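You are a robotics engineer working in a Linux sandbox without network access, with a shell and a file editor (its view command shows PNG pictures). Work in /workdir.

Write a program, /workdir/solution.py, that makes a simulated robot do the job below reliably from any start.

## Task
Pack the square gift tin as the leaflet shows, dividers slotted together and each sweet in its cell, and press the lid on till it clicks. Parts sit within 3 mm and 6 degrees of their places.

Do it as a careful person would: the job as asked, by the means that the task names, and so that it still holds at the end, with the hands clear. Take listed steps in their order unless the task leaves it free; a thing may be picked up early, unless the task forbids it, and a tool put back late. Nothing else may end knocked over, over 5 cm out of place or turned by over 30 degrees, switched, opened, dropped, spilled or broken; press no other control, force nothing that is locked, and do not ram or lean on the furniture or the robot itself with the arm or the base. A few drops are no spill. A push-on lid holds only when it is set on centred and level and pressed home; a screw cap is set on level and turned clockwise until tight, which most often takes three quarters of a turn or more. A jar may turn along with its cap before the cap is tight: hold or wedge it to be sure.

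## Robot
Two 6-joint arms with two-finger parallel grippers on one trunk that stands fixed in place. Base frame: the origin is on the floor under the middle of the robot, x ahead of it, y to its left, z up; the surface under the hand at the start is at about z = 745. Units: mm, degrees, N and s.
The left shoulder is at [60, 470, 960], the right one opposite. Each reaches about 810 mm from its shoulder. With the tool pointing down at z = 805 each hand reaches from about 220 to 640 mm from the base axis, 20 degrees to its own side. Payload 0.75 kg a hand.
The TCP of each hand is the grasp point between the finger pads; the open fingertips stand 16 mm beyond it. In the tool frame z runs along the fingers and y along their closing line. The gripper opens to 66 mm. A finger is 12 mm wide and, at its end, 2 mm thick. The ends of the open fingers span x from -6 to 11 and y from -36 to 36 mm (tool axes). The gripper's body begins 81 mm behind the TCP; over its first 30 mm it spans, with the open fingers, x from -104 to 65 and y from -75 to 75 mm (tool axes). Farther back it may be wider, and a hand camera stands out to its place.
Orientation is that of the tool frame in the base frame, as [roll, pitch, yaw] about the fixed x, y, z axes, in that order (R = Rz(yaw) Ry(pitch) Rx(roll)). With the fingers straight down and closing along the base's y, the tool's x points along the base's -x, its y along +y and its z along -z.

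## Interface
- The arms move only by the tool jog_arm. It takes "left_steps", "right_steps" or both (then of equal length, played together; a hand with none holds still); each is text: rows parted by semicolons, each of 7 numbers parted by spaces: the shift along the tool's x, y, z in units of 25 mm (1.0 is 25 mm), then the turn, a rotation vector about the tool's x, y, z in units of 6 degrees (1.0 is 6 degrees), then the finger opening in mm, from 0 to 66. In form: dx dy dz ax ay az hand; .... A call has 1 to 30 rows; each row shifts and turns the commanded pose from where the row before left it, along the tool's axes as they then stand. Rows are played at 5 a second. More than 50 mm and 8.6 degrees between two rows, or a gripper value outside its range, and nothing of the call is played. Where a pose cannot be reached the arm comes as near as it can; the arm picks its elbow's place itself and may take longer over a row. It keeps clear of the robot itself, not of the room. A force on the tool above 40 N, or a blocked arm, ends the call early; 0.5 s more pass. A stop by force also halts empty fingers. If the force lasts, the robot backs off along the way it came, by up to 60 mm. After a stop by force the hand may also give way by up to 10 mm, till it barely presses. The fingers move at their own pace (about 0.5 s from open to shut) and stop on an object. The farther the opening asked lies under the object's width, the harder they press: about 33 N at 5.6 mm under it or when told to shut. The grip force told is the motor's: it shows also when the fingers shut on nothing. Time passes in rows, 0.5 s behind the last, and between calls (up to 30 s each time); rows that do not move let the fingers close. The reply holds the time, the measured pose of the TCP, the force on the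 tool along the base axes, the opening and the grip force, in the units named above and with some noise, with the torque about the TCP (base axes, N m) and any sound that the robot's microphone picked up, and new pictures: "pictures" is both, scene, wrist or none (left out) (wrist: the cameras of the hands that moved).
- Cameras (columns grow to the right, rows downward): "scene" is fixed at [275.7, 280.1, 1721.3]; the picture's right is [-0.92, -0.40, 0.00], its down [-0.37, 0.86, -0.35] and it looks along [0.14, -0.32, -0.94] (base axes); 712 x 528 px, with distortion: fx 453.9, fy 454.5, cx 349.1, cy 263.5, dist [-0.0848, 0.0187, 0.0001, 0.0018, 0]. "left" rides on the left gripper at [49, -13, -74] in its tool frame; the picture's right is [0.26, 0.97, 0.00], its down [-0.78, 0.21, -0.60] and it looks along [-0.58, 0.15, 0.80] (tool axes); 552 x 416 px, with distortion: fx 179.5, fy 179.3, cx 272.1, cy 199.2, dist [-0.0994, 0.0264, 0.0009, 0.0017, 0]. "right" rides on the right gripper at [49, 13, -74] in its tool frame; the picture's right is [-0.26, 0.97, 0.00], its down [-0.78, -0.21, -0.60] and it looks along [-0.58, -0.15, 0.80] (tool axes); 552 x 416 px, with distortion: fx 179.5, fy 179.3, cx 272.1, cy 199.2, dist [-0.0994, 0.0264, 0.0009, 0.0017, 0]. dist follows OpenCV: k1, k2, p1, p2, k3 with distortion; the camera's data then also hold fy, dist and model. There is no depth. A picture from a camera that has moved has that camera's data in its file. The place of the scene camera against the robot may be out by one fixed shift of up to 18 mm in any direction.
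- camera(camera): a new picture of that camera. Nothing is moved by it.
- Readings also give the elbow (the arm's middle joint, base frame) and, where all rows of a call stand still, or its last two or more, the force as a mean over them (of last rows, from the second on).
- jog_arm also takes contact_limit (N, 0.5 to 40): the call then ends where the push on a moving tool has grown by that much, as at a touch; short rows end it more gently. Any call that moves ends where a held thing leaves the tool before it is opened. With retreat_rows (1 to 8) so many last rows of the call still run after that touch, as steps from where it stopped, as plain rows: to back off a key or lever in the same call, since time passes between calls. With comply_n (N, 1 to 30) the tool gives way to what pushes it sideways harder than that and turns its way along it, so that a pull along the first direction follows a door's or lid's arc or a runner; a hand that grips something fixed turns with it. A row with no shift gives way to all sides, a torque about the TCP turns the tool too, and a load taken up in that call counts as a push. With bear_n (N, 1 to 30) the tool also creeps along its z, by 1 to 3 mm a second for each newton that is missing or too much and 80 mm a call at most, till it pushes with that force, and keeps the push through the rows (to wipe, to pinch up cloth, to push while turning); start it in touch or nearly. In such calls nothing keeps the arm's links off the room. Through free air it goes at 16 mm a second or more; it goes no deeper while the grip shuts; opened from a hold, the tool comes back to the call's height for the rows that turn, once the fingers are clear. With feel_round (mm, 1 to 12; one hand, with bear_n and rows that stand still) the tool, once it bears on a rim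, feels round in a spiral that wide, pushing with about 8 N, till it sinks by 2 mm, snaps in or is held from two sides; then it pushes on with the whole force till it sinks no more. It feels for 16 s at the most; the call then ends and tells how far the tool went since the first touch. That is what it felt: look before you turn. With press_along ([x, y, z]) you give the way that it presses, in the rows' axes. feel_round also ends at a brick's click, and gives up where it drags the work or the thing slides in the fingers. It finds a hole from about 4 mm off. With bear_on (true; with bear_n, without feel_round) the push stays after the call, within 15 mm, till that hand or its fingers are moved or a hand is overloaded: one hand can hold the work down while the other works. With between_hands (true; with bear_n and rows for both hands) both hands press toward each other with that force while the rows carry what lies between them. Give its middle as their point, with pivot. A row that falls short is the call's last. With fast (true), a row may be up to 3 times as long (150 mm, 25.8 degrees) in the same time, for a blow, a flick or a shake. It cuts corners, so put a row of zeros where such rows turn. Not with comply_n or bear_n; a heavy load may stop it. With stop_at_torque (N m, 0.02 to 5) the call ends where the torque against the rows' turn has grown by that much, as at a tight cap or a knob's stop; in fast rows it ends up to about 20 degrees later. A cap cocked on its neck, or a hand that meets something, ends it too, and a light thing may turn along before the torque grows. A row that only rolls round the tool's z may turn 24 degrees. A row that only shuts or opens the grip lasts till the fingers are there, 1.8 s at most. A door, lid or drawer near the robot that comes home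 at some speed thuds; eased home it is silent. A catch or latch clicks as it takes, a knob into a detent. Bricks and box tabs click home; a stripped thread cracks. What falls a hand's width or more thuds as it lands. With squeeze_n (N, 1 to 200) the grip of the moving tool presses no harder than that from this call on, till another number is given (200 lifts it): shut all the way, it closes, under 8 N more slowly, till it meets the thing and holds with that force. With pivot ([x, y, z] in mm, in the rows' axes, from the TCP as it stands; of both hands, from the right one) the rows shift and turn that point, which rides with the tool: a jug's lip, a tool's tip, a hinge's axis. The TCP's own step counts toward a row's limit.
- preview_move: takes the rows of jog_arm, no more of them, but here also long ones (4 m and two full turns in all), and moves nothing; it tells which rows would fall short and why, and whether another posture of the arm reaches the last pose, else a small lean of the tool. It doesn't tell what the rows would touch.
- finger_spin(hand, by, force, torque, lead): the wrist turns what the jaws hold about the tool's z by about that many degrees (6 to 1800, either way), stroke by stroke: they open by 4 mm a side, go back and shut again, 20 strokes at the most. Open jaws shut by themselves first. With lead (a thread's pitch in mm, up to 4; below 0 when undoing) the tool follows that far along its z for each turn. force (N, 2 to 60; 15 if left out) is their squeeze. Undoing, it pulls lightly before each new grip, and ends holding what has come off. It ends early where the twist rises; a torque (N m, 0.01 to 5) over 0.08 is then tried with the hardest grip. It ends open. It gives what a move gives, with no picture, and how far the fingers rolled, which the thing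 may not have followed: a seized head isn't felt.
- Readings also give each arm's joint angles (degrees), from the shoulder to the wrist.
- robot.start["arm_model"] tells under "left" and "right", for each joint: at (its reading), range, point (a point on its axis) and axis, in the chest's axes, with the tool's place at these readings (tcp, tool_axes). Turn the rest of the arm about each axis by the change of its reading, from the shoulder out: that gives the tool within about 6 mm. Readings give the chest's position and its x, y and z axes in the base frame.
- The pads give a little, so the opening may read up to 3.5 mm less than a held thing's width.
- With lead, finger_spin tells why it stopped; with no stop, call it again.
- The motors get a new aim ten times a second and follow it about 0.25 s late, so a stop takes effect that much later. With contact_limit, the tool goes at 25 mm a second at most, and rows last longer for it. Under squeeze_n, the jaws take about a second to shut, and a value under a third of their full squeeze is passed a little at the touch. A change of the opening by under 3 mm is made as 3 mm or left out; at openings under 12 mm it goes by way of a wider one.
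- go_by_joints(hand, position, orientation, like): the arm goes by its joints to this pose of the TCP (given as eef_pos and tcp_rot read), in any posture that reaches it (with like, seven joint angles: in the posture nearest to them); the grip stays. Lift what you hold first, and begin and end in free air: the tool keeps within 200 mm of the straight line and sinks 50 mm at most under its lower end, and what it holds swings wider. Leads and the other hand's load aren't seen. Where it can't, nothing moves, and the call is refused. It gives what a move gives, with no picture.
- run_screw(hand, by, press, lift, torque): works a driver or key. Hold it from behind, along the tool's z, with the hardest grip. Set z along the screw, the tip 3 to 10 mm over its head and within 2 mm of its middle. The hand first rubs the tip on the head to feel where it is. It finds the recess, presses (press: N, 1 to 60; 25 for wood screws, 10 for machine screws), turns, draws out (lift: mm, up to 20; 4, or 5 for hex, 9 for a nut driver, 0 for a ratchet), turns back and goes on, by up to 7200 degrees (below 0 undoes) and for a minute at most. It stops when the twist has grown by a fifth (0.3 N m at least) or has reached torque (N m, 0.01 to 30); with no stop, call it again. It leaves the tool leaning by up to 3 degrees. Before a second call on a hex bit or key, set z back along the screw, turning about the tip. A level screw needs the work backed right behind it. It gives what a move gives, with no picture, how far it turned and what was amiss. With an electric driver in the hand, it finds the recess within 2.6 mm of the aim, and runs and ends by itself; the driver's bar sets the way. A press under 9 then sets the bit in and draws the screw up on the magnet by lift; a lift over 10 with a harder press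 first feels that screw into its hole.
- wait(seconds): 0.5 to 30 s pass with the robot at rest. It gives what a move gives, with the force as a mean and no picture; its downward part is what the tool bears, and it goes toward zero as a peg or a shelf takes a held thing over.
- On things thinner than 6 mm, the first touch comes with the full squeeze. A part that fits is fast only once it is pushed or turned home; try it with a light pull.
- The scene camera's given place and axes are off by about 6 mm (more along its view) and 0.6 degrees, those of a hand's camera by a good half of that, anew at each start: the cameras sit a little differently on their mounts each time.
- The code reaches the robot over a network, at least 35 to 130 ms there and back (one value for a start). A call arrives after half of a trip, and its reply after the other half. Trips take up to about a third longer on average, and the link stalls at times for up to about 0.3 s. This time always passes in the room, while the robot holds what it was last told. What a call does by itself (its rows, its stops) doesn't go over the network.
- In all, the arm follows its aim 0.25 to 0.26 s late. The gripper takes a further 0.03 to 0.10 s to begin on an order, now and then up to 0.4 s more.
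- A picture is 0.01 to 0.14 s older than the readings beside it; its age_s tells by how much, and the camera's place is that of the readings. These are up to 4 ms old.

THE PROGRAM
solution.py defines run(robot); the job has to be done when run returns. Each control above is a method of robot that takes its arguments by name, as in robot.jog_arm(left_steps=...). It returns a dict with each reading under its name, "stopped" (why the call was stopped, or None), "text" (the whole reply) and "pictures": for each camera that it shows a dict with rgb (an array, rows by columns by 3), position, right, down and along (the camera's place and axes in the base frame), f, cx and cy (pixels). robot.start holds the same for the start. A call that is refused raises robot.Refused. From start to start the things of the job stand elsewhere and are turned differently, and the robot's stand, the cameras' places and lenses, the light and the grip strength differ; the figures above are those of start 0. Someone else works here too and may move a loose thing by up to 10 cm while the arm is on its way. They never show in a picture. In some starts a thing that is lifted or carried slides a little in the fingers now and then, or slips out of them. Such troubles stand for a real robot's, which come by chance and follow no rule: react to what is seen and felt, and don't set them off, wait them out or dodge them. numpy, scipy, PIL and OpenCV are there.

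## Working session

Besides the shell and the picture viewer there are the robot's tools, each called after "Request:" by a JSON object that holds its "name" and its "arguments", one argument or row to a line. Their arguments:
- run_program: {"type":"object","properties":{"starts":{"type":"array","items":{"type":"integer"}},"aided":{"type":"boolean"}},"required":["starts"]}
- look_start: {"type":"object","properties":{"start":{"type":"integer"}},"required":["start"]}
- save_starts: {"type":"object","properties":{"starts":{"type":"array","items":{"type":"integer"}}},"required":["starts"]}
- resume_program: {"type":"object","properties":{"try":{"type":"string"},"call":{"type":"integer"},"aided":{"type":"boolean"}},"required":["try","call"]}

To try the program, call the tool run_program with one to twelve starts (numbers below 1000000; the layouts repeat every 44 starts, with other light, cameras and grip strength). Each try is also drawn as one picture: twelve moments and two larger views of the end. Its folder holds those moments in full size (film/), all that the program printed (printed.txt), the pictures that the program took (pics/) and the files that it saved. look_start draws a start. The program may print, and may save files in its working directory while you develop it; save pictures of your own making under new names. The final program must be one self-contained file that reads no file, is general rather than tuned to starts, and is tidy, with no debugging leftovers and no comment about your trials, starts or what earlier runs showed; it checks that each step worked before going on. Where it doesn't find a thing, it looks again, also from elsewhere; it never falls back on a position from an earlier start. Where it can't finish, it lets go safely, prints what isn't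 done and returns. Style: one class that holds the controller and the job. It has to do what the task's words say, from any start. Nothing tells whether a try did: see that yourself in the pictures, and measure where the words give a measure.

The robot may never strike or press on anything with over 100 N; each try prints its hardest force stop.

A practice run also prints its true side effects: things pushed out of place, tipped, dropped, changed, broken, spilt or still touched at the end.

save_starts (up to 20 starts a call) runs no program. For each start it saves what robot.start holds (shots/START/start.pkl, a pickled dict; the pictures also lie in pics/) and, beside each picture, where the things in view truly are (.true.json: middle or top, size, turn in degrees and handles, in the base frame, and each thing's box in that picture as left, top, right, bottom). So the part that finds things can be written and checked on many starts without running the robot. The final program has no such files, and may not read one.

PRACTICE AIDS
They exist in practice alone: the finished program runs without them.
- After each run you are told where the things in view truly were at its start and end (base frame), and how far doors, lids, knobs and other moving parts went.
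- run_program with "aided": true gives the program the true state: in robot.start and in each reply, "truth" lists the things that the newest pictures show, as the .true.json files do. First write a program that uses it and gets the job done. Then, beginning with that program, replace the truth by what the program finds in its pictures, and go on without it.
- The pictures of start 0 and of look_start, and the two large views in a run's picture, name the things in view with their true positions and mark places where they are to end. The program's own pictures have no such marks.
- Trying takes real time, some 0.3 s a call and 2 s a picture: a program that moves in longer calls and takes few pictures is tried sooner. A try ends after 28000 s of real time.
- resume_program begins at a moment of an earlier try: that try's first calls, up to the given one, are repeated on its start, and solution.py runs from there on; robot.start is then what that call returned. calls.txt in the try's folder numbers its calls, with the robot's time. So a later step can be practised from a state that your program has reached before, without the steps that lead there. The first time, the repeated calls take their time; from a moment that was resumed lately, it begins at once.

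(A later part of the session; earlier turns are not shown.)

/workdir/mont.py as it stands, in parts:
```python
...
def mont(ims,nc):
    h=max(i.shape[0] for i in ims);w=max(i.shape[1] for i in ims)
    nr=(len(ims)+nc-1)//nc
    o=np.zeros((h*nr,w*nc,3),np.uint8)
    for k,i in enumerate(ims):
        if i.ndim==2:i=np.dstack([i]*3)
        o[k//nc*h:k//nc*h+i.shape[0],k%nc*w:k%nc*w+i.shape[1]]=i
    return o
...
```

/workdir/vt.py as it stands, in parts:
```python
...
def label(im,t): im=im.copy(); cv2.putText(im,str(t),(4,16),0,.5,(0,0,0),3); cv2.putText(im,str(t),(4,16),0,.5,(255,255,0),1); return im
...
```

Request:
{"name": "run_program", "arguments": {
  "starts": [241,242,243,244,245,246,247,248,249,250,251,277]
}}

```text
start 241: the program ran to its end; ended at 1498 s after 846 calls; force stops 0; side effects: none; picture: runs/046_start241/film.png
truly, at the start (base frame, mm): square gift tin middle [529.0, 118.0, 772.0], turned -169.0 degrees; card divider middle [352.0, 418.0, 767.0], turned -83.0 degrees; card divider middle [392.0, 423.0, 767.0], turned -83.0 degrees; card divider middle [431.0, 428.0, 767.0], turned -83.0 degrees; card divider middle [471.0, 433.0, 767.0], turned -83.0 degrees; pecan fudge square middle [413.0, -166.0, 762.0], turned -75.0 degrees; pecan fudge square middle [508.0, -226.0, 762.0], turned -68.0 degrees; pecan fudge square middle [532.0, -117.0, 762.0], turned -61.0 degrees; pecan fudge square middle [577.0, -228.0, 762.0], turned -75.0 degrees; snowball cookie middle [436.0, -221.0, 765.0], turned -68.0 degrees; snowball cookie middle [483.0, -167.0, 765.0], turned -61.0 degrees; snowball cookie middle [555.0, -172.0, 765.0], turned -75.0 degrees; snowball cookie middle [626.0, -178.0, 765.0], turned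 -68.0 degrees; blondie square middle [459.0, -276.0, 758.0], turned -61.0 degrees; blondie square middle [602.0, -118.0, 758.0], turned -75.0 degrees; square tin lid middle [615.0, 394.0, 767.0], turned -87.0 degrees
truly, at the end (base frame, mm): square gift tin middle [382.0, 28.0, 772.0], turned -176.0 degrees; square tin lid middle [382.0, 28.0, 808.0], turned -176.0 degrees; divider holder middle [408.0, 425.0, 753.0], turned -83.0 degrees; green gumdrop middle [412.0, 656.0, 770.0], turned -90.0 degrees; red gumdrop middle [472.0, 656.0, 770.0], turned -90.0 degrees; lollipop middle [532.0, 662.0, 781.0], turned -90.0 degrees; yellow gumdrop middle [442.0, 704.0, 770.0], turned -90.0 degrees; candy board middle [512.0, 680.0, 754.0], turned -90.0 degrees; lollipop middle [597.0, 662.0, 781.0], turned -90.0 degrees; oblong serving dish middle [525.0, -184.0, 750.0], turned -68.0 degrees; peppermint stick middle [564.0, 705.0, 768.0], turned -90.0 degrees
The tin is packed and its lid has clicked.

start 242: the program ran to its end; ended at 1361 s after 759 calls; force stops 0; side effects: none; picture: runs/046_start242/film.png
truly, at the start (base frame, mm): square gift tin middle [518.0, -16.0, 772.0], turned -5.0 degrees; card divider middle [284.0, 259.0, 767.0], turned -96.0 degrees; card divider middle [324.0, 255.0, 767.0], turned -96.0 degrees; card divider middle [364.0, 251.0, 767.0], turned -96.0 degrees; card divider middle [404.0, 247.0, 767.0], turned -96.0 degrees; pecan fudge square middle [421.0, -192.0, 762.0], turned -105.0 degrees; pecan fudge square middle [471.0, -292.0, 762.0], turned -98.0 degrees; pecan fudge square middle [548.0, -211.0, 762.0], turned -91.0 degrees; pecan fudge square middle [531.0, -329.0, 762.0], turned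 -105.0 degrees; snowball cookie middle [413.0, -252.0, 765.0], turned -98.0 degrees; snowball cookie middle [481.0, -229.0, 765.0], turned -91.0 degrees; snowball cookie middle [539.0, -270.0, 765.0], turned -105.0 degrees; snowball cookie middle [598.0, -311.0, 765.0], turned -98.0 degrees; blondie square middle [404.0, -311.0, 758.0], turned -91.0 degrees; blondie square middle [607.0, -247.0, 758.0], turned -105.0 degrees; square tin lid middle [558.0, 235.0, 767.0], turned -87.0 degrees
truly, at the end (base frame, mm): square gift tin middle [328.0, 1.0, 772.0], turned 1.0 degrees; square tin lid middle [328.0, 1.0, 808.0], turned -89.0 degrees; green gumdrop middle [362.0, 506.0, 770.0], turned -90.0 degrees; lollipop middle [482.0, 512.0, 781.0], turned -90.0 degrees; red gumdrop middle [422.0, 506.0, 770.0], turned -90.0 degrees; yellow gumdrop middle [392.0, 554.0, 770.0], turned -90.0 degrees; lollipop middle [547.0, 512.0, 781.0], turned -90.0 degrees; candy board middle [462.0, 530.0, 754.0], turned -90.0 degrees; divider holder middle [344.0, 253.0, 753.0], turned -96.0 degrees; peppermint stick middle [514.0, 555.0, 768.0], turned -90.0 degrees; green tree cookie middle [402.0, 650.0, 788.0], turned -90.0 degrees; green tree cookie middle [452.0, 650.0, 788.0], turned -90.0 degrees; oblong serving dish middle [508.0, -265.0, 750.0], turned -98.0 degrees; white tree cookie middle [502.0, 650.0, 796.0], turned -90.0 degrees; short slotted holder middle [477.0, 650.0, 753.0], turned -90.0 degrees; white tree cookie middle [552.0, 650.0, 796.0], turned -90.0 degrees
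Trying again: the right arm's move ended early (stopped in row 9 (right hand): the held thing left the tool; the commanded pose is now the measured one).
The tin is packed and its lid has clicked.

start 243: the program ran to its end; ended at 1346 s after 733 calls; force stops 0; side effects: none; picture: runs/046_start243/film.png
truly, at the start (base frame, mm): square gift tin middle [472.0, -8.0, 772.0], turned -101.0 degrees; card divider middle [312.0, 241.0, 767.0], turned -98.0 degrees; card divider middle [351.0, 235.0, 767.0], turned -98.0 degrees; card divider middle [391.0, 230.0, 767.0], turned -98.0 degrees; card divider middle [431.0, 225.0, 767.0], turned -98.0 degrees; pecan fudge square middle [411.0, -180.0, 762.0], turned -107.0 degrees; pecan fudge square middle [457.0, -282.0, 762.0], turned -100.0 degrees; pecan fudge square middle [537.0, -203.0, 762.0], turned -93.0 degrees; pecan fudge square middle [515.0, -321.0, 762.0], turned -107.0 degrees; snowball cookie middle [400.0, -239.0, 765.0], turned -100.0 degrees; snowball cookie middle [469.0, -219.0, 765.0], turned -93.0 degrees; snowball cookie middle [526.0, -262.0, 765.0], turned -107.0 degrees; snowball cookie middle [583.0, -305.0, 765.0], turned -100.0 degrees; blondie square middle [389.0, -298.0, 758.0], turned -93.0 degrees; blondie square middle [595.0, -242.0, 758.0], turned -107.0 degrees; square tin lid middle [570.0, 216.0, 767.0], turned -88.0 degrees
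truly, at the end (base frame, mm): square gift tin middle [339.0, -4.0, 772.0], turned -90.0 degrees; square tin lid middle [339.0, -4.0, 808.0], turned -90.0 degrees; green gumdrop middle [362.0, 506.0, 770.0], turned -90.0 degrees; lollipop middle [482.0, 512.0, 781.0], turned -90.0 degrees; red gumdrop middle [422.0, 506.0, 770.0], turned -90.0 degrees; yellow gumdrop middle [392.0, 554.0, 770.0], turned -90.0 degrees; lollipop middle [547.0, 512.0, 781.0], turned -90.0 degrees; candy board middle [462.0, 530.0, 754.0], turned -90.0 degrees; peppermint stick middle [514.0, 555.0, 768.0], turned -90.0 degrees; divider holder middle [369.0, 233.0, 753.0], turned -98.0 degrees; green tree cookie middle [402.0, 650.0, 788.0], turned -90.0 degrees; green tree cookie middle [452.0, 650.0, 788.0], turned -90.0 degrees; oblong serving dish middle [495.0, -256.0, 750.0], turned -100.0 degrees; white tree cookie middle [502.0, 650.0, 796.0], turned -90.0 degrees; short slotted holder middle [477.0, 650.0, 753.0], turned -90.0 degrees; white tree cookie middle [552.0, 650.0, 796.0], turned -90.0 degrees
The tin is packed and its lid has clicked.

start 244: the program ran to its end; ended at 1384 s after 783 calls; force stops 0; side effects: none; picture: runs/046_start244/film.png
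truly, at the start (base frame, mm): square gift tin middle [474.0, 64.0, 772.0], turned 40.0 degrees; card divider middle [349.0, 304.0, 767.0], turned -90.0 degrees; card divider middle [389.0, 304.0, 767.0], turned -90.0 degrees; card divider middle [429.0, 304.0, 767.0], turned -90.0 degrees; card divider middle [469.0, 304.0, 767.0], turned -90.0 degrees; pecan fudge square middle [425.0, -203.0, 762.0], turned -95.0 degrees; pecan fudge square middle [492.0, -293.0, 762.0], turned -88.0 degrees; pecan fudge square middle [552.0, -198.0, 762.0], turned -81.0 degrees; pecan fudge square middle [558.0, -318.0, 762.0], turned -95.0 degrees; snowball cookie middle [427.0, -263.0, 765.0], turned -88.0 degrees; snowball cookie middle [490.0, -229.0, 765.0], turned -81.0 degrees; snowball cookie middle [555.0, -258.0, 765.0], turned -95.0 degrees; snowball cookie middle [620.0, -287.0, 765.0], turned -88.0 degrees; blondie square middle [430.0, -323.0, 758.0], turned -81.0 degrees; blondie square middle [618.0, -223.0, 758.0], turned -95.0 degrees; square tin lid middle [632.0, 328.0, 767.0], turned 81.0 degrees
truly, at the end (base frame, mm): square gift tin middle [375.0, 15.0, 772.0], turned 1.0 degrees; square tin lid middle [375.0, 15.0, 808.0], turned 1.0 degrees; green gumdrop middle [412.0, 556.0, 770.0], turned -90.0 degrees; divider holder middle [407.0, 305.0, 753.0], turned -91.0 degrees; red gumdrop middle [472.0, 556.0, 770.0], turned -90.0 degrees; lollipop middle [532.0, 562.0, 781.0], turned -90.0 degrees; yellow gumdrop middle [442.0, 604.0, 770.0], turned -90.0 degrees; candy board middle [512.0, 580.0, 754.0], turned -90.0 degrees; lollipop middle [597.0, 562.0, 781.0], turned -90.0 degrees; oblong serving dish middle [523.0, -259.0, 750.0], turned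 -88.0 degrees; peppermint stick middle [564.0, 605.0, 768.0], turned -90.0 degrees; green tree cookie middle [452.0, 700.0, 788.0], turned -90.0 degrees; green tree cookie middle [502.0, 700.0, 788.0], turned -90.0 degrees; white tree cookie middle [552.0, 700.0, 796.0], turned -90.0 degrees; short slotted holder middle [527.0, 700.0, 753.0], turned -90.0 degrees; white tree cookie middle [602.0, 700.0, 796.0], turned -90.0 degrees
Trying again: the snowball is not where it was.
The tin is packed and its lid has clicked.

start 245: the program ran to its end; ended at 1378 s after 738 calls; force stops 0; side effects: none; picture: runs/046_start245/film.png
truly, at the start (base frame, mm): square gift tin middle [431.0, -28.0, 772.0], turned -72.0 degrees; card divider middle [302.0, 208.0, 767.0], turned -85.0 degrees; card divider middle [342.0, 212.0, 767.0], turned -85.0 degrees; card divider middle [382.0, 215.0, 767.0], turned -85.0 degrees; card divider middle [422.0, 218.0, 767.0], turned -85.0 degrees; pecan fudge square middle [363.0, -288.0, 762.0], turned -75.0 degrees; pecan fudge square middle [457.0, -349.0, 762.0], turned -68.0 degrees; pecan fudge square middle [482.0, -240.0, 762.0], turned -61.0 degrees; pecan fudge square middle [527.0, -352.0, 762.0], turned -75.0 degrees; snowball cookie middle [385.0, -343.0, 765.0], turned -68.0 degrees; snowball cookie middle [433.0, -290.0, 765.0], turned -61.0 degrees; snowball cookie middle [504.0, -296.0, 765.0], turned -75.0 degrees; snowball cookie middle [576.0, -302.0, 765.0], turned -68.0 degrees; blondie square middle [408.0, -399.0, 758.0], turned -61.0 degrees; blondie square middle [552.0, -243.0, 758.0], turned -75.0 degrees; square tin lid middle [565.0, 249.0, 767.0], turned -95.0 degrees
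truly, at the end (base frame, mm): square gift tin middle [328.0, 0.0, 772.0], turned -91.0 degrees; square tin lid middle [328.0, 0.0, 808.0], turned -91.0 degrees; green gumdrop middle [362.0, 506.0, 770.0], turned -90.0 degrees; lollipop middle [482.0, 512.0, 781.0], turned -90.0 degrees; red gumdrop middle [422.0, 506.0, 770.0], turned -90.0 degrees; yellow gumdrop middle [392.0, 554.0, 770.0], turned -90.0 degrees; lollipop middle [547.0, 512.0, 781.0], turned -90.0 degrees; candy board middle [462.0, 530.0, 754.0], turned -90.0 degrees; oblong serving dish middle [475.0, -308.0, 750.0], turned -68.0 degrees; peppermint stick middle [514.0, 555.0, 768.0], turned -90.0 degrees; green tree cookie middle [402.0, 650.0, 788.0], turned -90.0 degrees; divider holder middle [361.0, 214.0, 753.0], turned -85.0 degrees; green tree cookie middle [452.0, 650.0, 788.0], turned -90.0 degrees; white tree cookie middle [502.0, 650.0, 796.0], turned -90.0 degrees; short slotted holder middle [477.0, 650.0, 753.0], turned -90.0 degrees; white tree cookie middle [552.0, 650.0, 796.0], turned -90.0 degrees
Trying again: the blondie is not where it was.
The tin is packed and its lid has clicked.

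start 246: the program ran to its end; ended at 1331 s after 710 calls; force stops 0; side effects: none; picture: runs/046_start246/film.png
truly, at the start (base frame, mm): 
truly, at the end (base frame, mm): square gift tin middle [352.0, -3.0, 772.0], turned -88.0 degrees; square tin lid middle [352.0, -3.0, 808.0], turned -88.0 degrees; green gumdrop middle [362.0, 506.0, 770.0], turned -90.0 degrees; lollipop middle [482.0, 512.0, 781.0], turned -90.0 degrees; red gumdrop middle [422.0, 506.0, 770.0], turned -90.0 degrees; yellow gumdrop middle [392.0, 554.0, 770.0], turned -90.0 degrees; lollipop middle [547.0, 512.0, 781.0], turned -90.0 degrees; candy board middle [462.0, 530.0, 754.0], turned -90.0 degrees; oblong serving dish middle [484.0, -333.0, 750.0], turned -100.0 degrees; peppermint stick middle [514.0, 555.0, 768.0], turned -90.0 degrees; green tree cookie middle [402.0, 650.0, 788.0], turned -90.0 degrees; green tree cookie middle [452.0, 650.0, 788.0], turned -90.0 degrees; white tree cookie middle [502.0, 650.0, 796.0], turned -90.0 degrees; divider holder middle [343.0, 194.0, 753.0], turned -97.0 degrees; short slotted holder middle [477.0, 650.0, 753.0], turned -90.0 degrees; white tree cookie middle [552.0, 650.0, 796.0], turned -90.0 degrees
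The tin is packed and its lid has clicked.

start 247: the program ran to its end; ended at 1267 s after 720 calls; force stops 0; side effects: none; picture: runs/046_start247/film.png
truly, at the start (base frame, mm): square gift tin middle [582.0, -52.0, 772.0], turned -153.0 degrees; card divider middle [365.0, 239.0, 767.0], turned -88.0 degrees; card divider middle [405.0, 241.0, 767.0], turned -88.0 degrees; card divider middle [445.0, 242.0, 767.0], turned -88.0 degrees; card divider middle [485.0, 243.0, 767.0], turned -88.0 degrees; pecan fudge square middle [381.0, -239.0, 762.0], turned -106.0 degrees; pecan fudge square middle [429.0, -340.0, 762.0], turned -99.0 degrees; pecan fudge square middle [507.0, -259.0, 762.0], turned -92.0 degrees; pecan fudge square middle [488.0, -378.0, 762.0], turned -106.0 degrees; snowball cookie middle [371.0, -298.0, 765.0], turned -99.0 degrees; snowball cookie middle [439.0, -277.0, 765.0], turned -92.0 degrees; snowball cookie middle [498.0, -318.0, 765.0], turned -106.0 degrees; snowball cookie middle [556.0, -360.0, 765.0], turned -99.0 degrees; blondie square middle [362.0, -358.0, 758.0], turned -92.0 degrees; blondie square middle [566.0, -297.0, 758.0], turned -106.0 degrees; square tin lid middle [647.0, 265.0, 767.0], turned -88.0 degrees
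truly, at the end (base frame, mm): square gift tin middle [381.0, 23.0, 772.0], turned -179.0 degrees; square tin lid middle [381.0, 23.0, 808.0], turned -89.0 degrees; green gumdrop middle [412.0, 506.0, 770.0], turned -90.0 degrees; red gumdrop middle [472.0, 506.0, 770.0], turned -90.0 degrees; yellow gumdrop middle [442.0, 554.0, 770.0], turned -90.0 degrees; lollipop middle [532.0, 512.0, 781.0], turned -90.0 degrees; oblong serving dish middle [466.0, -313.0, 750.0], turned -99.0 degrees; candy board middle [512.0, 530.0, 754.0], turned -90.0 degrees; divider holder middle [425.0, 241.0, 753.0], turned -89.0 degrees; lollipop middle [597.0, 512.0, 781.0], turned -90.0 degrees; green tree cookie middle [452.0, 650.0, 788.0], turned -90.0 degrees; peppermint stick middle [564.0, 555.0, 768.0], turned -90.0 degrees; green tree cookie middle [502.0, 650.0, 788.0], turned -90.0 degrees; white tree cookie middle [552.0, 650.0, 796.0], turned -90.0 degrees; short slotted holder middle [527.0, 650.0, 753.0], turned -90.0 degrees; white tree cookie middle [602.0, 650.0, 796.0], turned -90.0 degrees
The tin is packed and its lid has clicked.

start 248: the program ran to its end; ended at 1321 s after 720 calls; force stops 0; side effects: none; picture: runs/046_start248/film.png
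truly, at the start (base frame, mm): square gift tin middle [520.0, 25.0, 772.0], turned -43.0 degrees; card divider middle [340.0, 314.0, 767.0], turned -85.0 degrees; card divider middle [379.0, 318.0, 767.0], turned -85.0 degrees; card divider middle [419.0, 322.0, 767.0], turned -85.0 degrees; card divider middle [459.0, 326.0, 767.0], turned -85.0 degrees; pecan fudge square middle [427.0, -172.0, 762.0], turned -100.0 degrees; pecan fudge square middle [486.0, -268.0, 762.0], turned -93.0 degrees; pecan fudge square middle [555.0, -179.0, 762.0], turned -86.0 degrees; pecan fudge square middle [548.0, -299.0, 762.0], turned -100.0 degrees; snowball cookie middle [424.0, -232.0, 765.0], turned -93.0 degrees; snowball cookie middle [490.0, -204.0, 765.0], turned -86.0 degrees; snowball cookie middle [552.0, -239.0, 765.0], turned -100.0 degrees; snowball cookie middle [614.0, -275.0, 765.0], turned -93.0 degrees; blondie square middle [421.0, -292.0, 758.0], turned -86.0 degrees; blondie square middle [617.0, -211.0, 758.0], turned -100.0 degrees; square tin lid middle [604.0, 283.0, 767.0], turned -92.0 degrees
truly, at the end (base frame, mm): square gift tin middle [383.0, 15.0, 772.0], turned 1.0 degrees; square tin lid middle [383.0, 15.0, 808.0], turned -89.0 degrees; green gumdrop middle [412.0, 556.0, 770.0], turned -90.0 degrees; divider holder middle [398.0, 320.0, 753.0], turned -85.0 degrees; red gumdrop middle [472.0, 556.0, 770.0], turned -90.0 degrees; lollipop middle [532.0, 562.0, 781.0], turned -90.0 degrees; yellow gumdrop middle [442.0, 604.0, 770.0], turned -90.0 degrees; candy board middle [512.0, 580.0, 754.0], turned -90.0 degrees; lollipop middle [597.0, 562.0, 781.0], turned -90.0 degrees; peppermint stick middle [564.0, 605.0, 768.0], turned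 -90.0 degrees; oblong serving dish middle [520.0, -237.0, 750.0], turned -93.0 degrees; green tree cookie middle [452.0, 700.0, 788.0], turned -90.0 degrees; green tree cookie middle [502.0, 700.0, 788.0], turned -90.0 degrees; white tree cookie middle [552.0, 700.0, 796.0], turned -90.0 degrees; short slotted holder middle [527.0, 700.0, 753.0], turned -90.0 degrees; white tree cookie middle [602.0, 700.0, 796.0], turned -90.0 degrees
The tin is packed and its lid has clicked.

start 249: the program ran to its end; ended at 1361 s after 752 calls; force stops 0; side effects: none; picture: runs/046_start249/film.png
truly, at the start (base frame, mm): square gift tin middle [416.0, 98.0, 772.0], turned -106.0 degrees; card divider middle [321.0, 366.0, 767.0], turned -80.0 degrees; card divider middle [360.0, 373.0, 767.0], turned -80.0 degrees; card divider middle [399.0, 380.0, 767.0], turned -80.0 degrees; card divider middle [439.0, 387.0, 767.0], turned -80.0 degrees; pecan fudge square middle [327.0, -207.0, 762.0], turned -73.0 degrees; pecan fudge square middle [423.0, -265.0, 762.0], turned -66.0 degrees; pecan fudge square middle [444.0, -155.0, 762.0], turned -59.0 degrees; pecan fudge square middle [493.0, -265.0, 762.0], turned -73.0 degrees; snowball cookie middle [352.0, -262.0, 765.0], turned -66.0 degrees; snowball cookie middle [397.0, -207.0, 765.0], turned -59.0 degrees; snowball cookie middle [469.0, -210.0, 765.0], turned -73.0 degrees; snowball cookie middle [540.0, -213.0, 765.0], turned -66.0 degrees; blondie square middle [376.0, -317.0, 758.0], turned -59.0 degrees; blondie square middle [514.0, -155.0, 758.0], turned -73.0 degrees; square tin lid middle [713.0, 379.0, 767.0], turned 62.0 degrees
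truly, at the end (base frame, mm): square gift tin middle [341.0, 14.0, 772.0], turned -90.0 degrees; square tin lid middle [341.0, 14.0, 808.0], turned 0.0 degrees; divider holder middle [380.0, 376.0, 753.0], turned -80.0 degrees; green gumdrop middle [362.0, 606.0, 770.0], turned -90.0 degrees; lollipop middle [482.0, 612.0, 781.0], turned -90.0 degrees; red gumdrop middle [422.0, 606.0, 770.0], turned -90.0 degrees; yellow gumdrop middle [392.0, 654.0, 770.0], turned -90.0 degrees; lollipop middle [547.0, 612.0, 781.0], turned -90.0 degrees; oblong serving dish middle [439.0, -223.0, 750.0], turned -66.0 degrees; candy board middle [462.0, 630.0, 754.0], turned -90.0 degrees; peppermint stick middle [514.0, 655.0, 768.0], turned -90.0 degrees; green tree cookie middle [402.0, 750.0, 788.0], turned -90.0 degrees; green tree cookie middle [452.0, 750.0, 788.0], turned -90.0 degrees; white tree cookie middle [502.0, 750.0, 796.0], turned -90.0 degrees; short slotted holder middle [477.0, 750.0, 753.0], turned -90.0 degrees; white tree cookie middle [552.0, 750.0, 796.0], turned -90.0 degrees
Trying again: the right arm's move ended early (stopped in row 7 (right hand): the held thing left the tool; the commanded pose is now the measured one).
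The tin is packed and its lid has clicked.

start 250: the program ran to its end; ended at 1327 s after 730 calls; force stops 0; side effects: none; picture: runs/046_start250/film.png
truly, at the start (base frame, mm): square gift tin middle [540.0, -2.0, 772.0], turned 168.0 degrees; card divider middle [344.0, 253.0, 767.0], turned -82.0 degrees; card divider middle [383.0, 258.0, 767.0], turned -82.0 degrees; card divider middle [423.0, 264.0, 767.0], turned -82.0 degrees; card divider middle [462.0, 270.0, 767.0], turned -82.0 degrees; pecan fudge square middle [391.0, -256.0, 762.0], turned -82.0 degrees; pecan fudge square middle [477.0, -328.0, 762.0], turned -75.0 degrees; pecan fudge square middle [514.0, -222.0, 762.0], turned -68.0 degrees; pecan fudge square middle [546.0, -338.0, 762.0], turned -82.0 degrees; snowball cookie middle [406.0, -314.0, 765.0], turned -75.0 degrees; snowball cookie middle [460.0, -266.0, 765.0], turned -68.0 degrees; snowball cookie middle [530.0, -280.0, 765.0], turned -82.0 degrees; snowball cookie middle [600.0, -295.0, 765.0], turned -75.0 degrees; blondie square middle [422.0, -372.0, 758.0], turned -68.0 degrees; blondie square middle [583.0, -233.0, 758.0], turned -82.0 degrees; square tin lid middle [596.0, 265.0, 767.0], turned -90.0 degrees
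truly, at the end (base frame, mm): square gift tin middle [381.0, 24.0, 772.0], turned 179.0 degrees; square tin lid middle [381.0, 24.0, 808.0], turned -91.0 degrees; green gumdrop middle [412.0, 556.0, 770.0], turned -90.0 degrees; red gumdrop middle [472.0, 556.0, 770.0], turned -90.0 degrees; lollipop middle [532.0, 562.0, 781.0], turned -90.0 degrees; yellow gumdrop middle [442.0, 604.0, 770.0], turned -90.0 degrees; divider holder middle [401.0, 261.0, 753.0], turned -83.0 degrees; oblong serving dish middle [499.0, -289.0, 750.0], turned -75.0 degrees; candy board middle [512.0, 580.0, 754.0], turned -90.0 degrees; lollipop middle [597.0, 562.0, 781.0], turned -90.0 degrees; peppermint stick middle [564.0, 605.0, 768.0], turned -90.0 degrees; green tree cookie middle [452.0, 700.0, 788.0], turned -90.0 degrees; green tree cookie middle [502.0, 700.0, 788.0], turned -90.0 degrees; white tree cookie middle [552.0, 700.0, 796.0], turned -90.0 degrees; short slotted holder middle [527.0, 700.0, 753.0], turned -90.0 degrees; white tree cookie middle [602.0, 700.0, 796.0], turned -90.0 degrees
The tin is packed and its lid has clicked.

start 251: the program ran to its end; ended at 1309 s after 734 calls; force stops 0; side effects: none; picture: runs/046_start251/film.png
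truly, at the start (base frame, mm): square gift tin middle [435.0, 14.0, 772.0], turned 100.0 degrees; card divider middle [304.0, 270.0, 767.0], turned -108.0 degrees; card divider middle [342.0, 258.0, 767.0], turned -108.0 degrees; card divider middle [380.0, 246.0, 767.0], turned -108.0 degrees; card divider middle [419.0, 234.0, 767.0], turned -108.0 degrees; pecan fudge square middle [366.0, -200.0, 762.0], turned -92.0 degrees; pecan fudge square middle [438.0, -286.0, 762.0], turned -85.0 degrees; pecan fudge square middle [493.0, -189.0, 762.0], turned -78.0 degrees; pecan fudge square middle [504.0, -308.0, 762.0], turned -92.0 degrees; snowball cookie middle [371.0, -260.0, 765.0], turned -85.0 degrees; snowball cookie middle [432.0, -223.0, 765.0], turned -78.0 degrees; snowball cookie middle [499.0, -249.0, 765.0], turned -92.0 degrees; snowball cookie middle [565.0, -275.0, 765.0], turned -85.0 degrees; blondie square middle [377.0, -320.0, 758.0], turned -78.0 degrees; blondie square middle [560.0, -211.0, 758.0], turned -92.0 degrees; square tin lid middle [571.0, 259.0, 767.0], turned -91.0 degrees
truly, at the end (base frame, mm): square gift tin middle [335.0, -1.0, 772.0], turned 91.0 degrees; square tin lid middle [335.0, -1.0, 808.0], turned -89.0 degrees; green gumdrop middle [362.0, 556.0, 770.0], turned -90.0 degrees; lollipop middle [482.0, 562.0, 781.0], turned -90.0 degrees; red gumdrop middle [422.0, 556.0, 770.0], turned -90.0 degrees; yellow gumdrop middle [392.0, 604.0, 770.0], turned -90.0 degrees; lollipop middle [547.0, 562.0, 781.0], turned -90.0 degrees; divider holder middle [360.0, 252.0, 753.0], turned -107.0 degrees; candy board middle [462.0, 580.0, 754.0], turned -90.0 degrees; peppermint stick middle [514.0, 605.0, 768.0],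 turned -90.0 degrees; oblong serving dish middle [467.0, -252.0, 750.0], turned -85.0 degrees; green tree cookie middle [402.0, 700.0, 788.0], turned -90.0 degrees; green tree cookie middle [452.0, 700.0, 788.0], turned -90.0 degrees; white tree cookie middle [502.0, 700.0, 796.0], turned -90.0 degrees; short slotted holder middle [477.0, 700.0, 753.0], turned -90.0 degrees; white tree cookie middle [552.0, 700.0, 796.0], turned -90.0 degrees
The tin is packed and its lid has clicked.

start 277: the program ran to its end; ended at 1626 s after 898 calls; force stops 0; side effects: none; picture: runs/046_start277/film.png
truly, at the start (base frame, mm): square gift tin middle [405.0, 129.0, 772.0], turned -32.0 degrees; card divider middle [287.0, 413.0, 767.0], turned -96.0 degrees; card divider middle [327.0, 409.0, 767.0], turned -96.0 degrees; card divider middle [366.0, 405.0, 767.0], turned -96.0 degrees; card divider middle [406.0, 400.0, 767.0], turned -96.0 degrees; pecan fudge square middle [380.0, -76.0, 762.0], turned -120.0 degrees; pecan fudge square middle [404.0, -185.0, 762.0], turned -113.0 degrees; pecan fudge square middle [498.0, -125.0, 762.0], turned -106.0 degrees; pecan fudge square middle [452.0, -236.0, 762.0], turned -120.0 degrees; snowball cookie middle [357.0, -131.0, 765.0], turned -113.0 degrees; snowball cookie middle [428.0, -126.0, 765.0], turned -106.0 degrees; snowball cookie middle [475.0, -180.0, 765.0], turned -120.0 degrees; snowball cookie middle [522.0, -234.0, 765.0], turned -113.0 degrees; blondie square middle [334.0, -186.0, 758.0], turned -106.0 degrees; blondie square middle [546.0, -175.0, 758.0], turned -120.0 degrees; square tin lid middle [564.0, 390.0, 767.0], turned -83.0 degrees
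truly, at the end (base frame, mm): square gift tin middle [332.0, 100.0, 772.0], turned 1.0 degrees; square tin lid middle [332.0, 100.0, 808.0], turned -89.0 degrees; divider holder middle [345.0, 407.0, 753.0], turned -96.0 degrees; green gumdrop middle [362.0, 656.0, 770.0], turned -90.0 degrees; lollipop middle [482.0, 662.0, 781.0], turned -90.0 degrees; red gumdrop middle [422.0, 656.0, 770.0], turned -90.0 degrees; lollipop middle [547.0, 662.0, 781.0], turned -90.0 degrees; yellow gumdrop middle [392.0, 704.0, 770.0], turned -90.0 degrees; candy board middle [462.0, 680.0, 754.0], turned -90.0 degrees; oblong serving dish middle [445.0, -168.0, 750.0], turned -113.0 degrees; peppermint stick middle [514.0, 705.0, 768.0], turned -90.0 degrees; green tree cookie middle [402.0, 800.0, 788.0], turned -90.0 degrees
Trying again: the fudge is not where it was.
The tin is packed and its lid has clicked.
```

```bash
cd /workdir && python chk.py 046 x; cat > /tmp/f.py <<'E'
from vt import *
import glob
ims=[]
for r in sorted(glob.glob('runs/%s_*'%sys.argv[1])):
    im=cv2.imread(r+'/film.png')[400:600,985:1255]
    ims.append(label(cv2.resize(im,None,fx=1.3,fy=1.3,interpolation=cv2.INTER_CUBIC),r[-3:]))
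cv2.imwrite('v/b.png',mont(ims,4))
E
PYTHONPATH=.:$PYTHONPATH python /tmp/f.py 046
```

```text
241 views 8 guides 19 WORST 1.6 mm 3.0 deg | c0.1/2 c0.0/1 c0.2/1 c0.1/2 b0.3/1 b1.5/1 f1.6/3 f0.9/1 f0.8/0 f0.4/0 s0.8/0 s0.4/0 s0.9/0 s0.1/0
242 views 8 guides 14 WORST 1.7 mm 3.5 deg | c0.5/1 c0.2/1 c0.4/4 c0.5/1 b0.7/0 b1.1/0 f1.2/1 f1.7/0 f0.3/1 f0.3/0 s1.6/0 s1.0/0 s0.7/0 s0.3/0
243 views 8 guides 22 WORST 1.3 mm 1.6 deg | c0.4/1 c0.6/1 c0.5/0 c1.0/1 b0.6/0 b0.8/0 f0.8/2 f1.0/1 f1.3/0 f0.4/0 s0.2/0 s0.4/0 s0.8/0 s0.4/0
244 views 8 guides 19 WORST 1.8 mm 3.0 deg | c0.6/0 c0.7/1 c0.4/1 c0.4/3 b0.5/1 b1.8/0 f0.7/0 f0.4/1 f0.5/1 f0.6/0 s0.8/0 s0.2/0 s0.9/0 s0.5/0
245 views 8 guides 25 WORST 1.8 mm 3.3 deg | c0.4/1 c0.4/1 c0.7/3 c0.2/1 b0.5/0 b1.8/0 f0.6/1 f0.8/1 f0.3/0 f0.4/1 s0.1/0 s0.1/0 s1.0/0 s0.6/0
246 views 8 guides 25 WORST 1.7 mm 1.5 deg | c0.1/1 c0.7/1 c0.8/1 c1.0/1 b0.5/0 b1.3/0 f0.7/2 f0.8/2 f0.5/1 f0.8/1 s1.7/0 s0.3/0 s0.1/0 s0.7/0
247 views 8 guides 14 WORST 1.5 mm 1.6 deg | c0.2/0 c0.4/1 c0.9/1 c0.2/1 b0.5/0 b0.7/0 f1.2/2 f0.4/1 f1.0/0 f0.6/1 s1.5/0 s1.0/0 s0.2/0 s0.5/0
248 views 8 guides 17 WORST 1.4 mm 1.7 deg | c0.1/1 c0.2/1 c0.9/1 c0.5/1 b0.8/0 b1.4/0 f0.5/2 f1.3/1 f1.4/0 f0.6/0 s0.4/0 s0.4/0 s0.3/0 s1.0/0
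249 views 8 guides 30 WORST 1.5 mm 1.3 deg | c0.5/0 c0.5/1 c0.2/1 c0.6/1 b0.3/0 b1.1/0 f0.4/1 f0.7/1 f0.1/0 f1.5/0 s0.1/0 s1.3/0 s0.8/0 s1.1/0
250 views 8 guides 19 WORST 1.8 mm 1.1 deg | c0.5/0 c0.5/0 c0.4/1 c0.7/1 b0.7/0 b0.9/0 f1.3/0 f0.9/0 f1.0/0 f1.2/1 s0.6/0 s0.7/0 s0.8/0 s1.8/0
251 views 8 guides 25 WORST 1.1 mm 1.7 deg | c0.5/1 c0.6/1 c0.6/1 c0.5/1 b0.5/0 b0.8/0 f0.4/2 f0.2/1 f0.8/0 f1.0/1 s0.8/0 s1.1/0 s0.5/0 s1.1/0
277 views 8 guides 15 WORST 1.3 mm 1.2 deg | c0.2/0 c0.7/1 c0.3/1 c0.5/0 b1.3/1 b1.2/0 f1.0/1 f1.1/0 f0.5/1 f1.2/1 s0.3/0 s0.7/0 s0.5/0 s1.3/0
```

View /workdir/v/a.png

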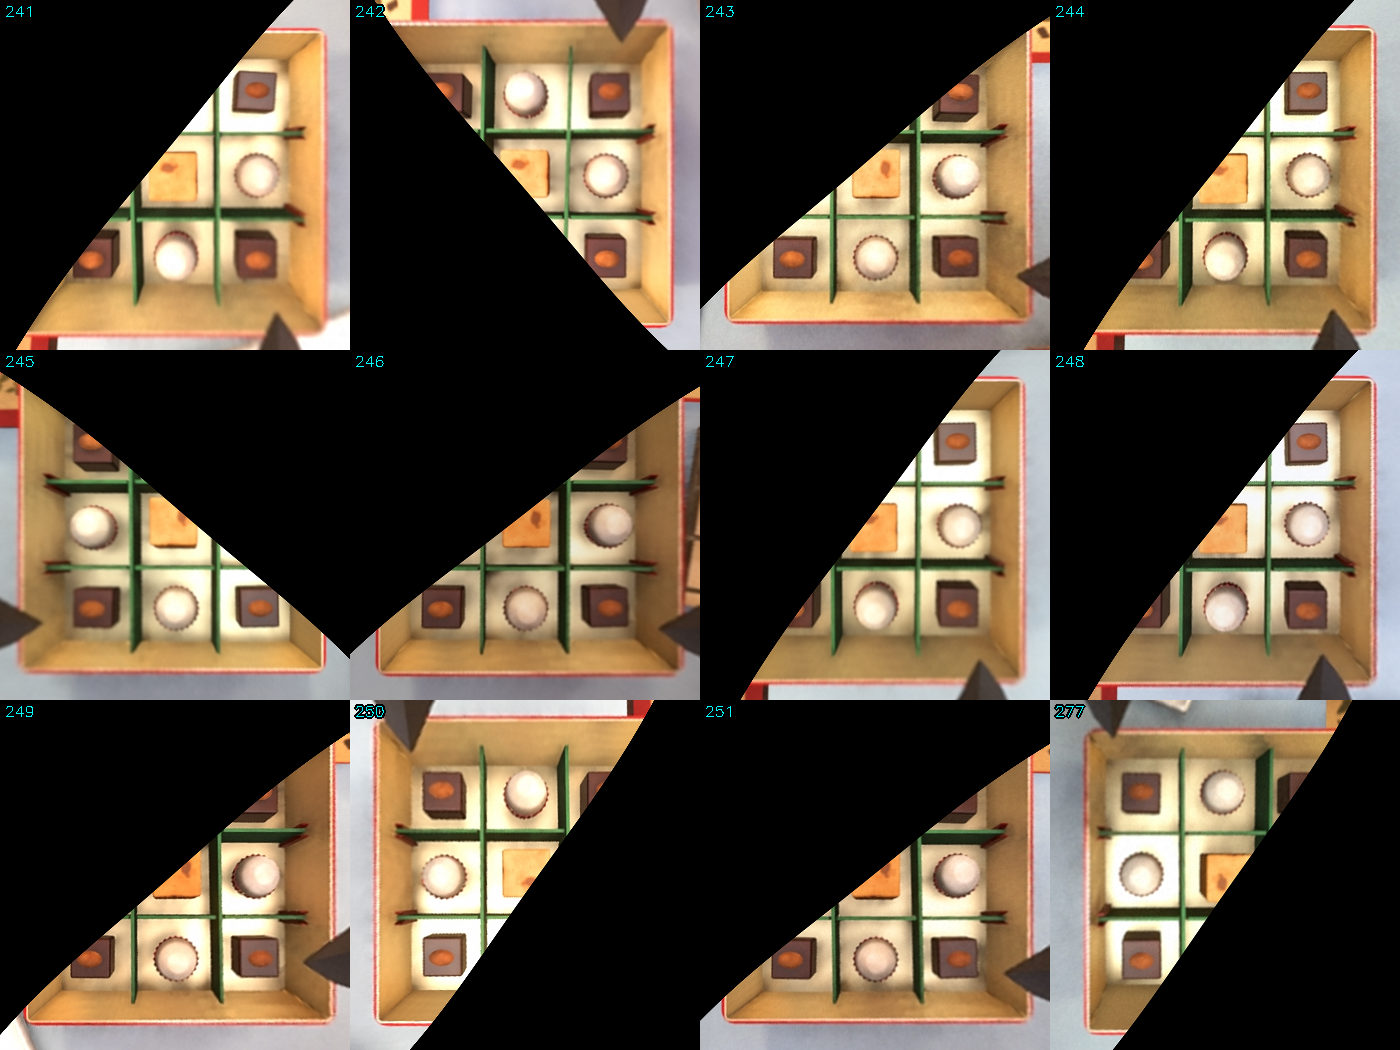

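View /workdir/v/b.png

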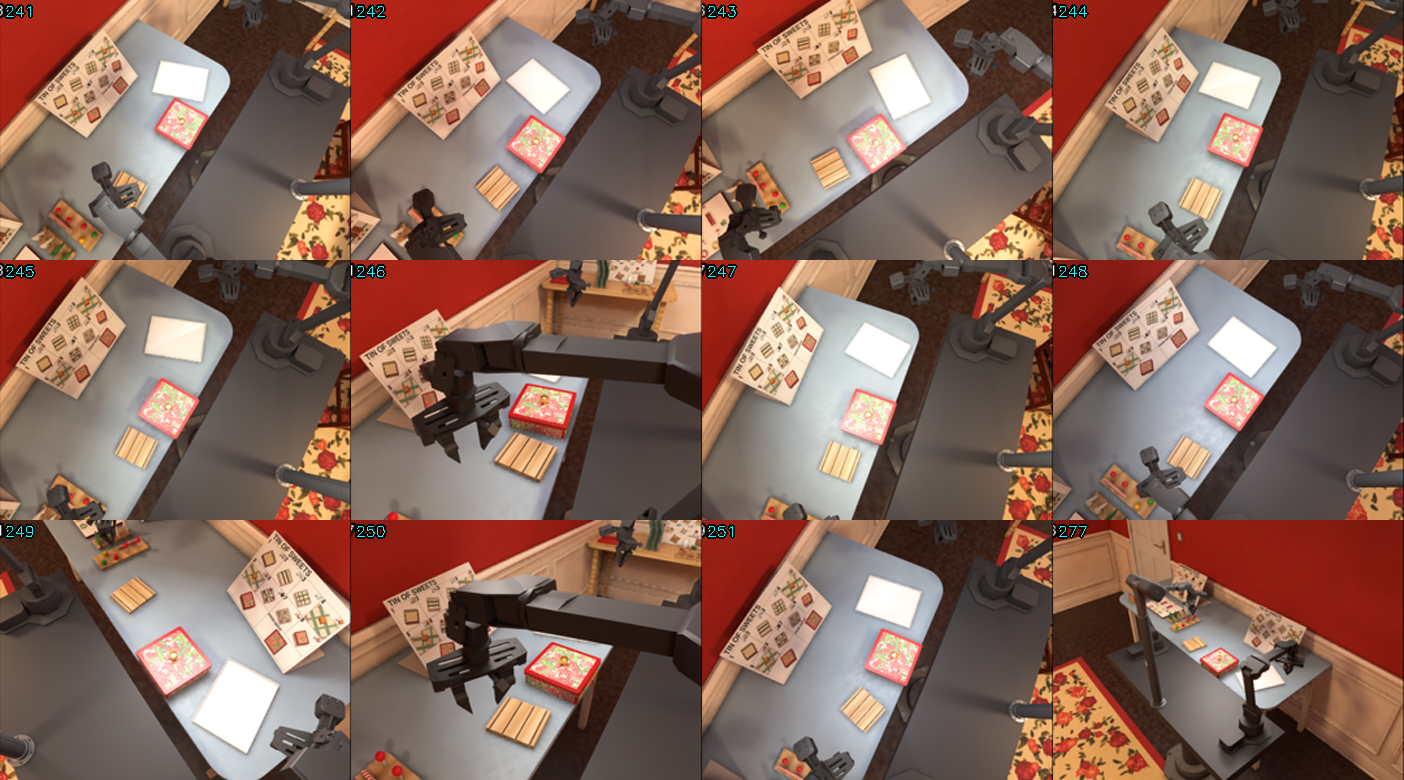

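```bash
cd /workdir && cmp solution.py final_046.py && echo "solution.py == final_046.py" && ls runs | tail -3; grep -n "#" solution.py | cut -c1-170
```

```text
solution.py == final_046.py
046_start250
046_start251
046_start277
25:CLEAR = TABLE + 100.0                                       # fingertips this high pass over everything
27:# The arm: shoulder to elbow, elbow to wrist, wrist to TCP.
30:REACH, NEAREST = 596.0, 245.0                               # shoulder to wrist at most; least x of the TCP
31:TIP = np.array([3.8, 0.0, 15.7])                            # middle of the fingertips, tool frame
32:SHOWN_GAP = 30.0                                            # opening at which a camera measures its fingers
34:# The things.
41:FOOT = {"tin": 0.0, "lid": 0.0, "card": 8.0, "blondie": 4.0, "fudge": 4.0, "snowball": 4.0}   # on rack or tray
43:PECAN = (9.0, 6.0, 22.0)                                    # half length, half width, height
44:CASE_RINGS = (15.3, 15.9), (16.6, 15.9), (12.2, 0.0)        # radius and height: lip inside, outside, foot
48:# ---------------------------------------------------------------------------------- geometry
208:# ------------------------------------------------------------------------------------ vision
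256:# Each kind of edge: the colour mix that rises outward across it, the colour that must end there,
257:# and the rise that counts as a clear edge.
379:    if kind == "crust":                     # bright light bleaches a blondie's top
499:# What each thing looks like from above: the height to look at, the score that is worth a closer look,
500:# and zones (feature, weight, from, to) given as distances outside its footprint.
626:# ---------------------------------------------------------------------------------- planning
628:# How each thing is held: height of the hold over its foot, how far the fingertips reach beyond the
629:# hold, its width there, how much wider the fingers come down, and the squeeze (soft food dents from 7 N on).
636:LET_GO = 4.0                        # by so much the fingers open in a cell
907:# ----------------------------------------------------------------------------------- the job
909:# The leaflet's steps: what goes in, and its places in the tin.
918:LIMITS = 2.0, 2.2, 2.5              # how far off its place a thing may be at its first check, and at later ones
920:# Spots (x, y, distance) from which each hand looks over its half of the table; a divider shows only from aside.
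950:    # ------------------------------------------------------------------------------ the arms
1062:    # --------------------------------------------------------------------- finding the things
1216:                    if kind == "card":      # a short stretch of green may be anything
1298:    # ------------------------------------------------------------------------------- handling
1331:        if kind != "card":                  # too little of a divider shows from so close
1339:        arm.hold = inverse(way.grip)        # the fingers centre and straighten what they shut on
1385:            self.lift(way.side)             # the working hand is in the way
1423:            self.arms[side].hold = self.arms[side].hold @ shift(-error[0])      # the walls centre it
1525:    # -------------------------------------------------------------------------------- the job
1616:            if kind in ("card", "fudge") and not thing.inspected:       # slots and pecans show only from close by
1697:            if seen and not (kind == "blondie" and self.stock(kind)):       # not one that lies on a loose one
```

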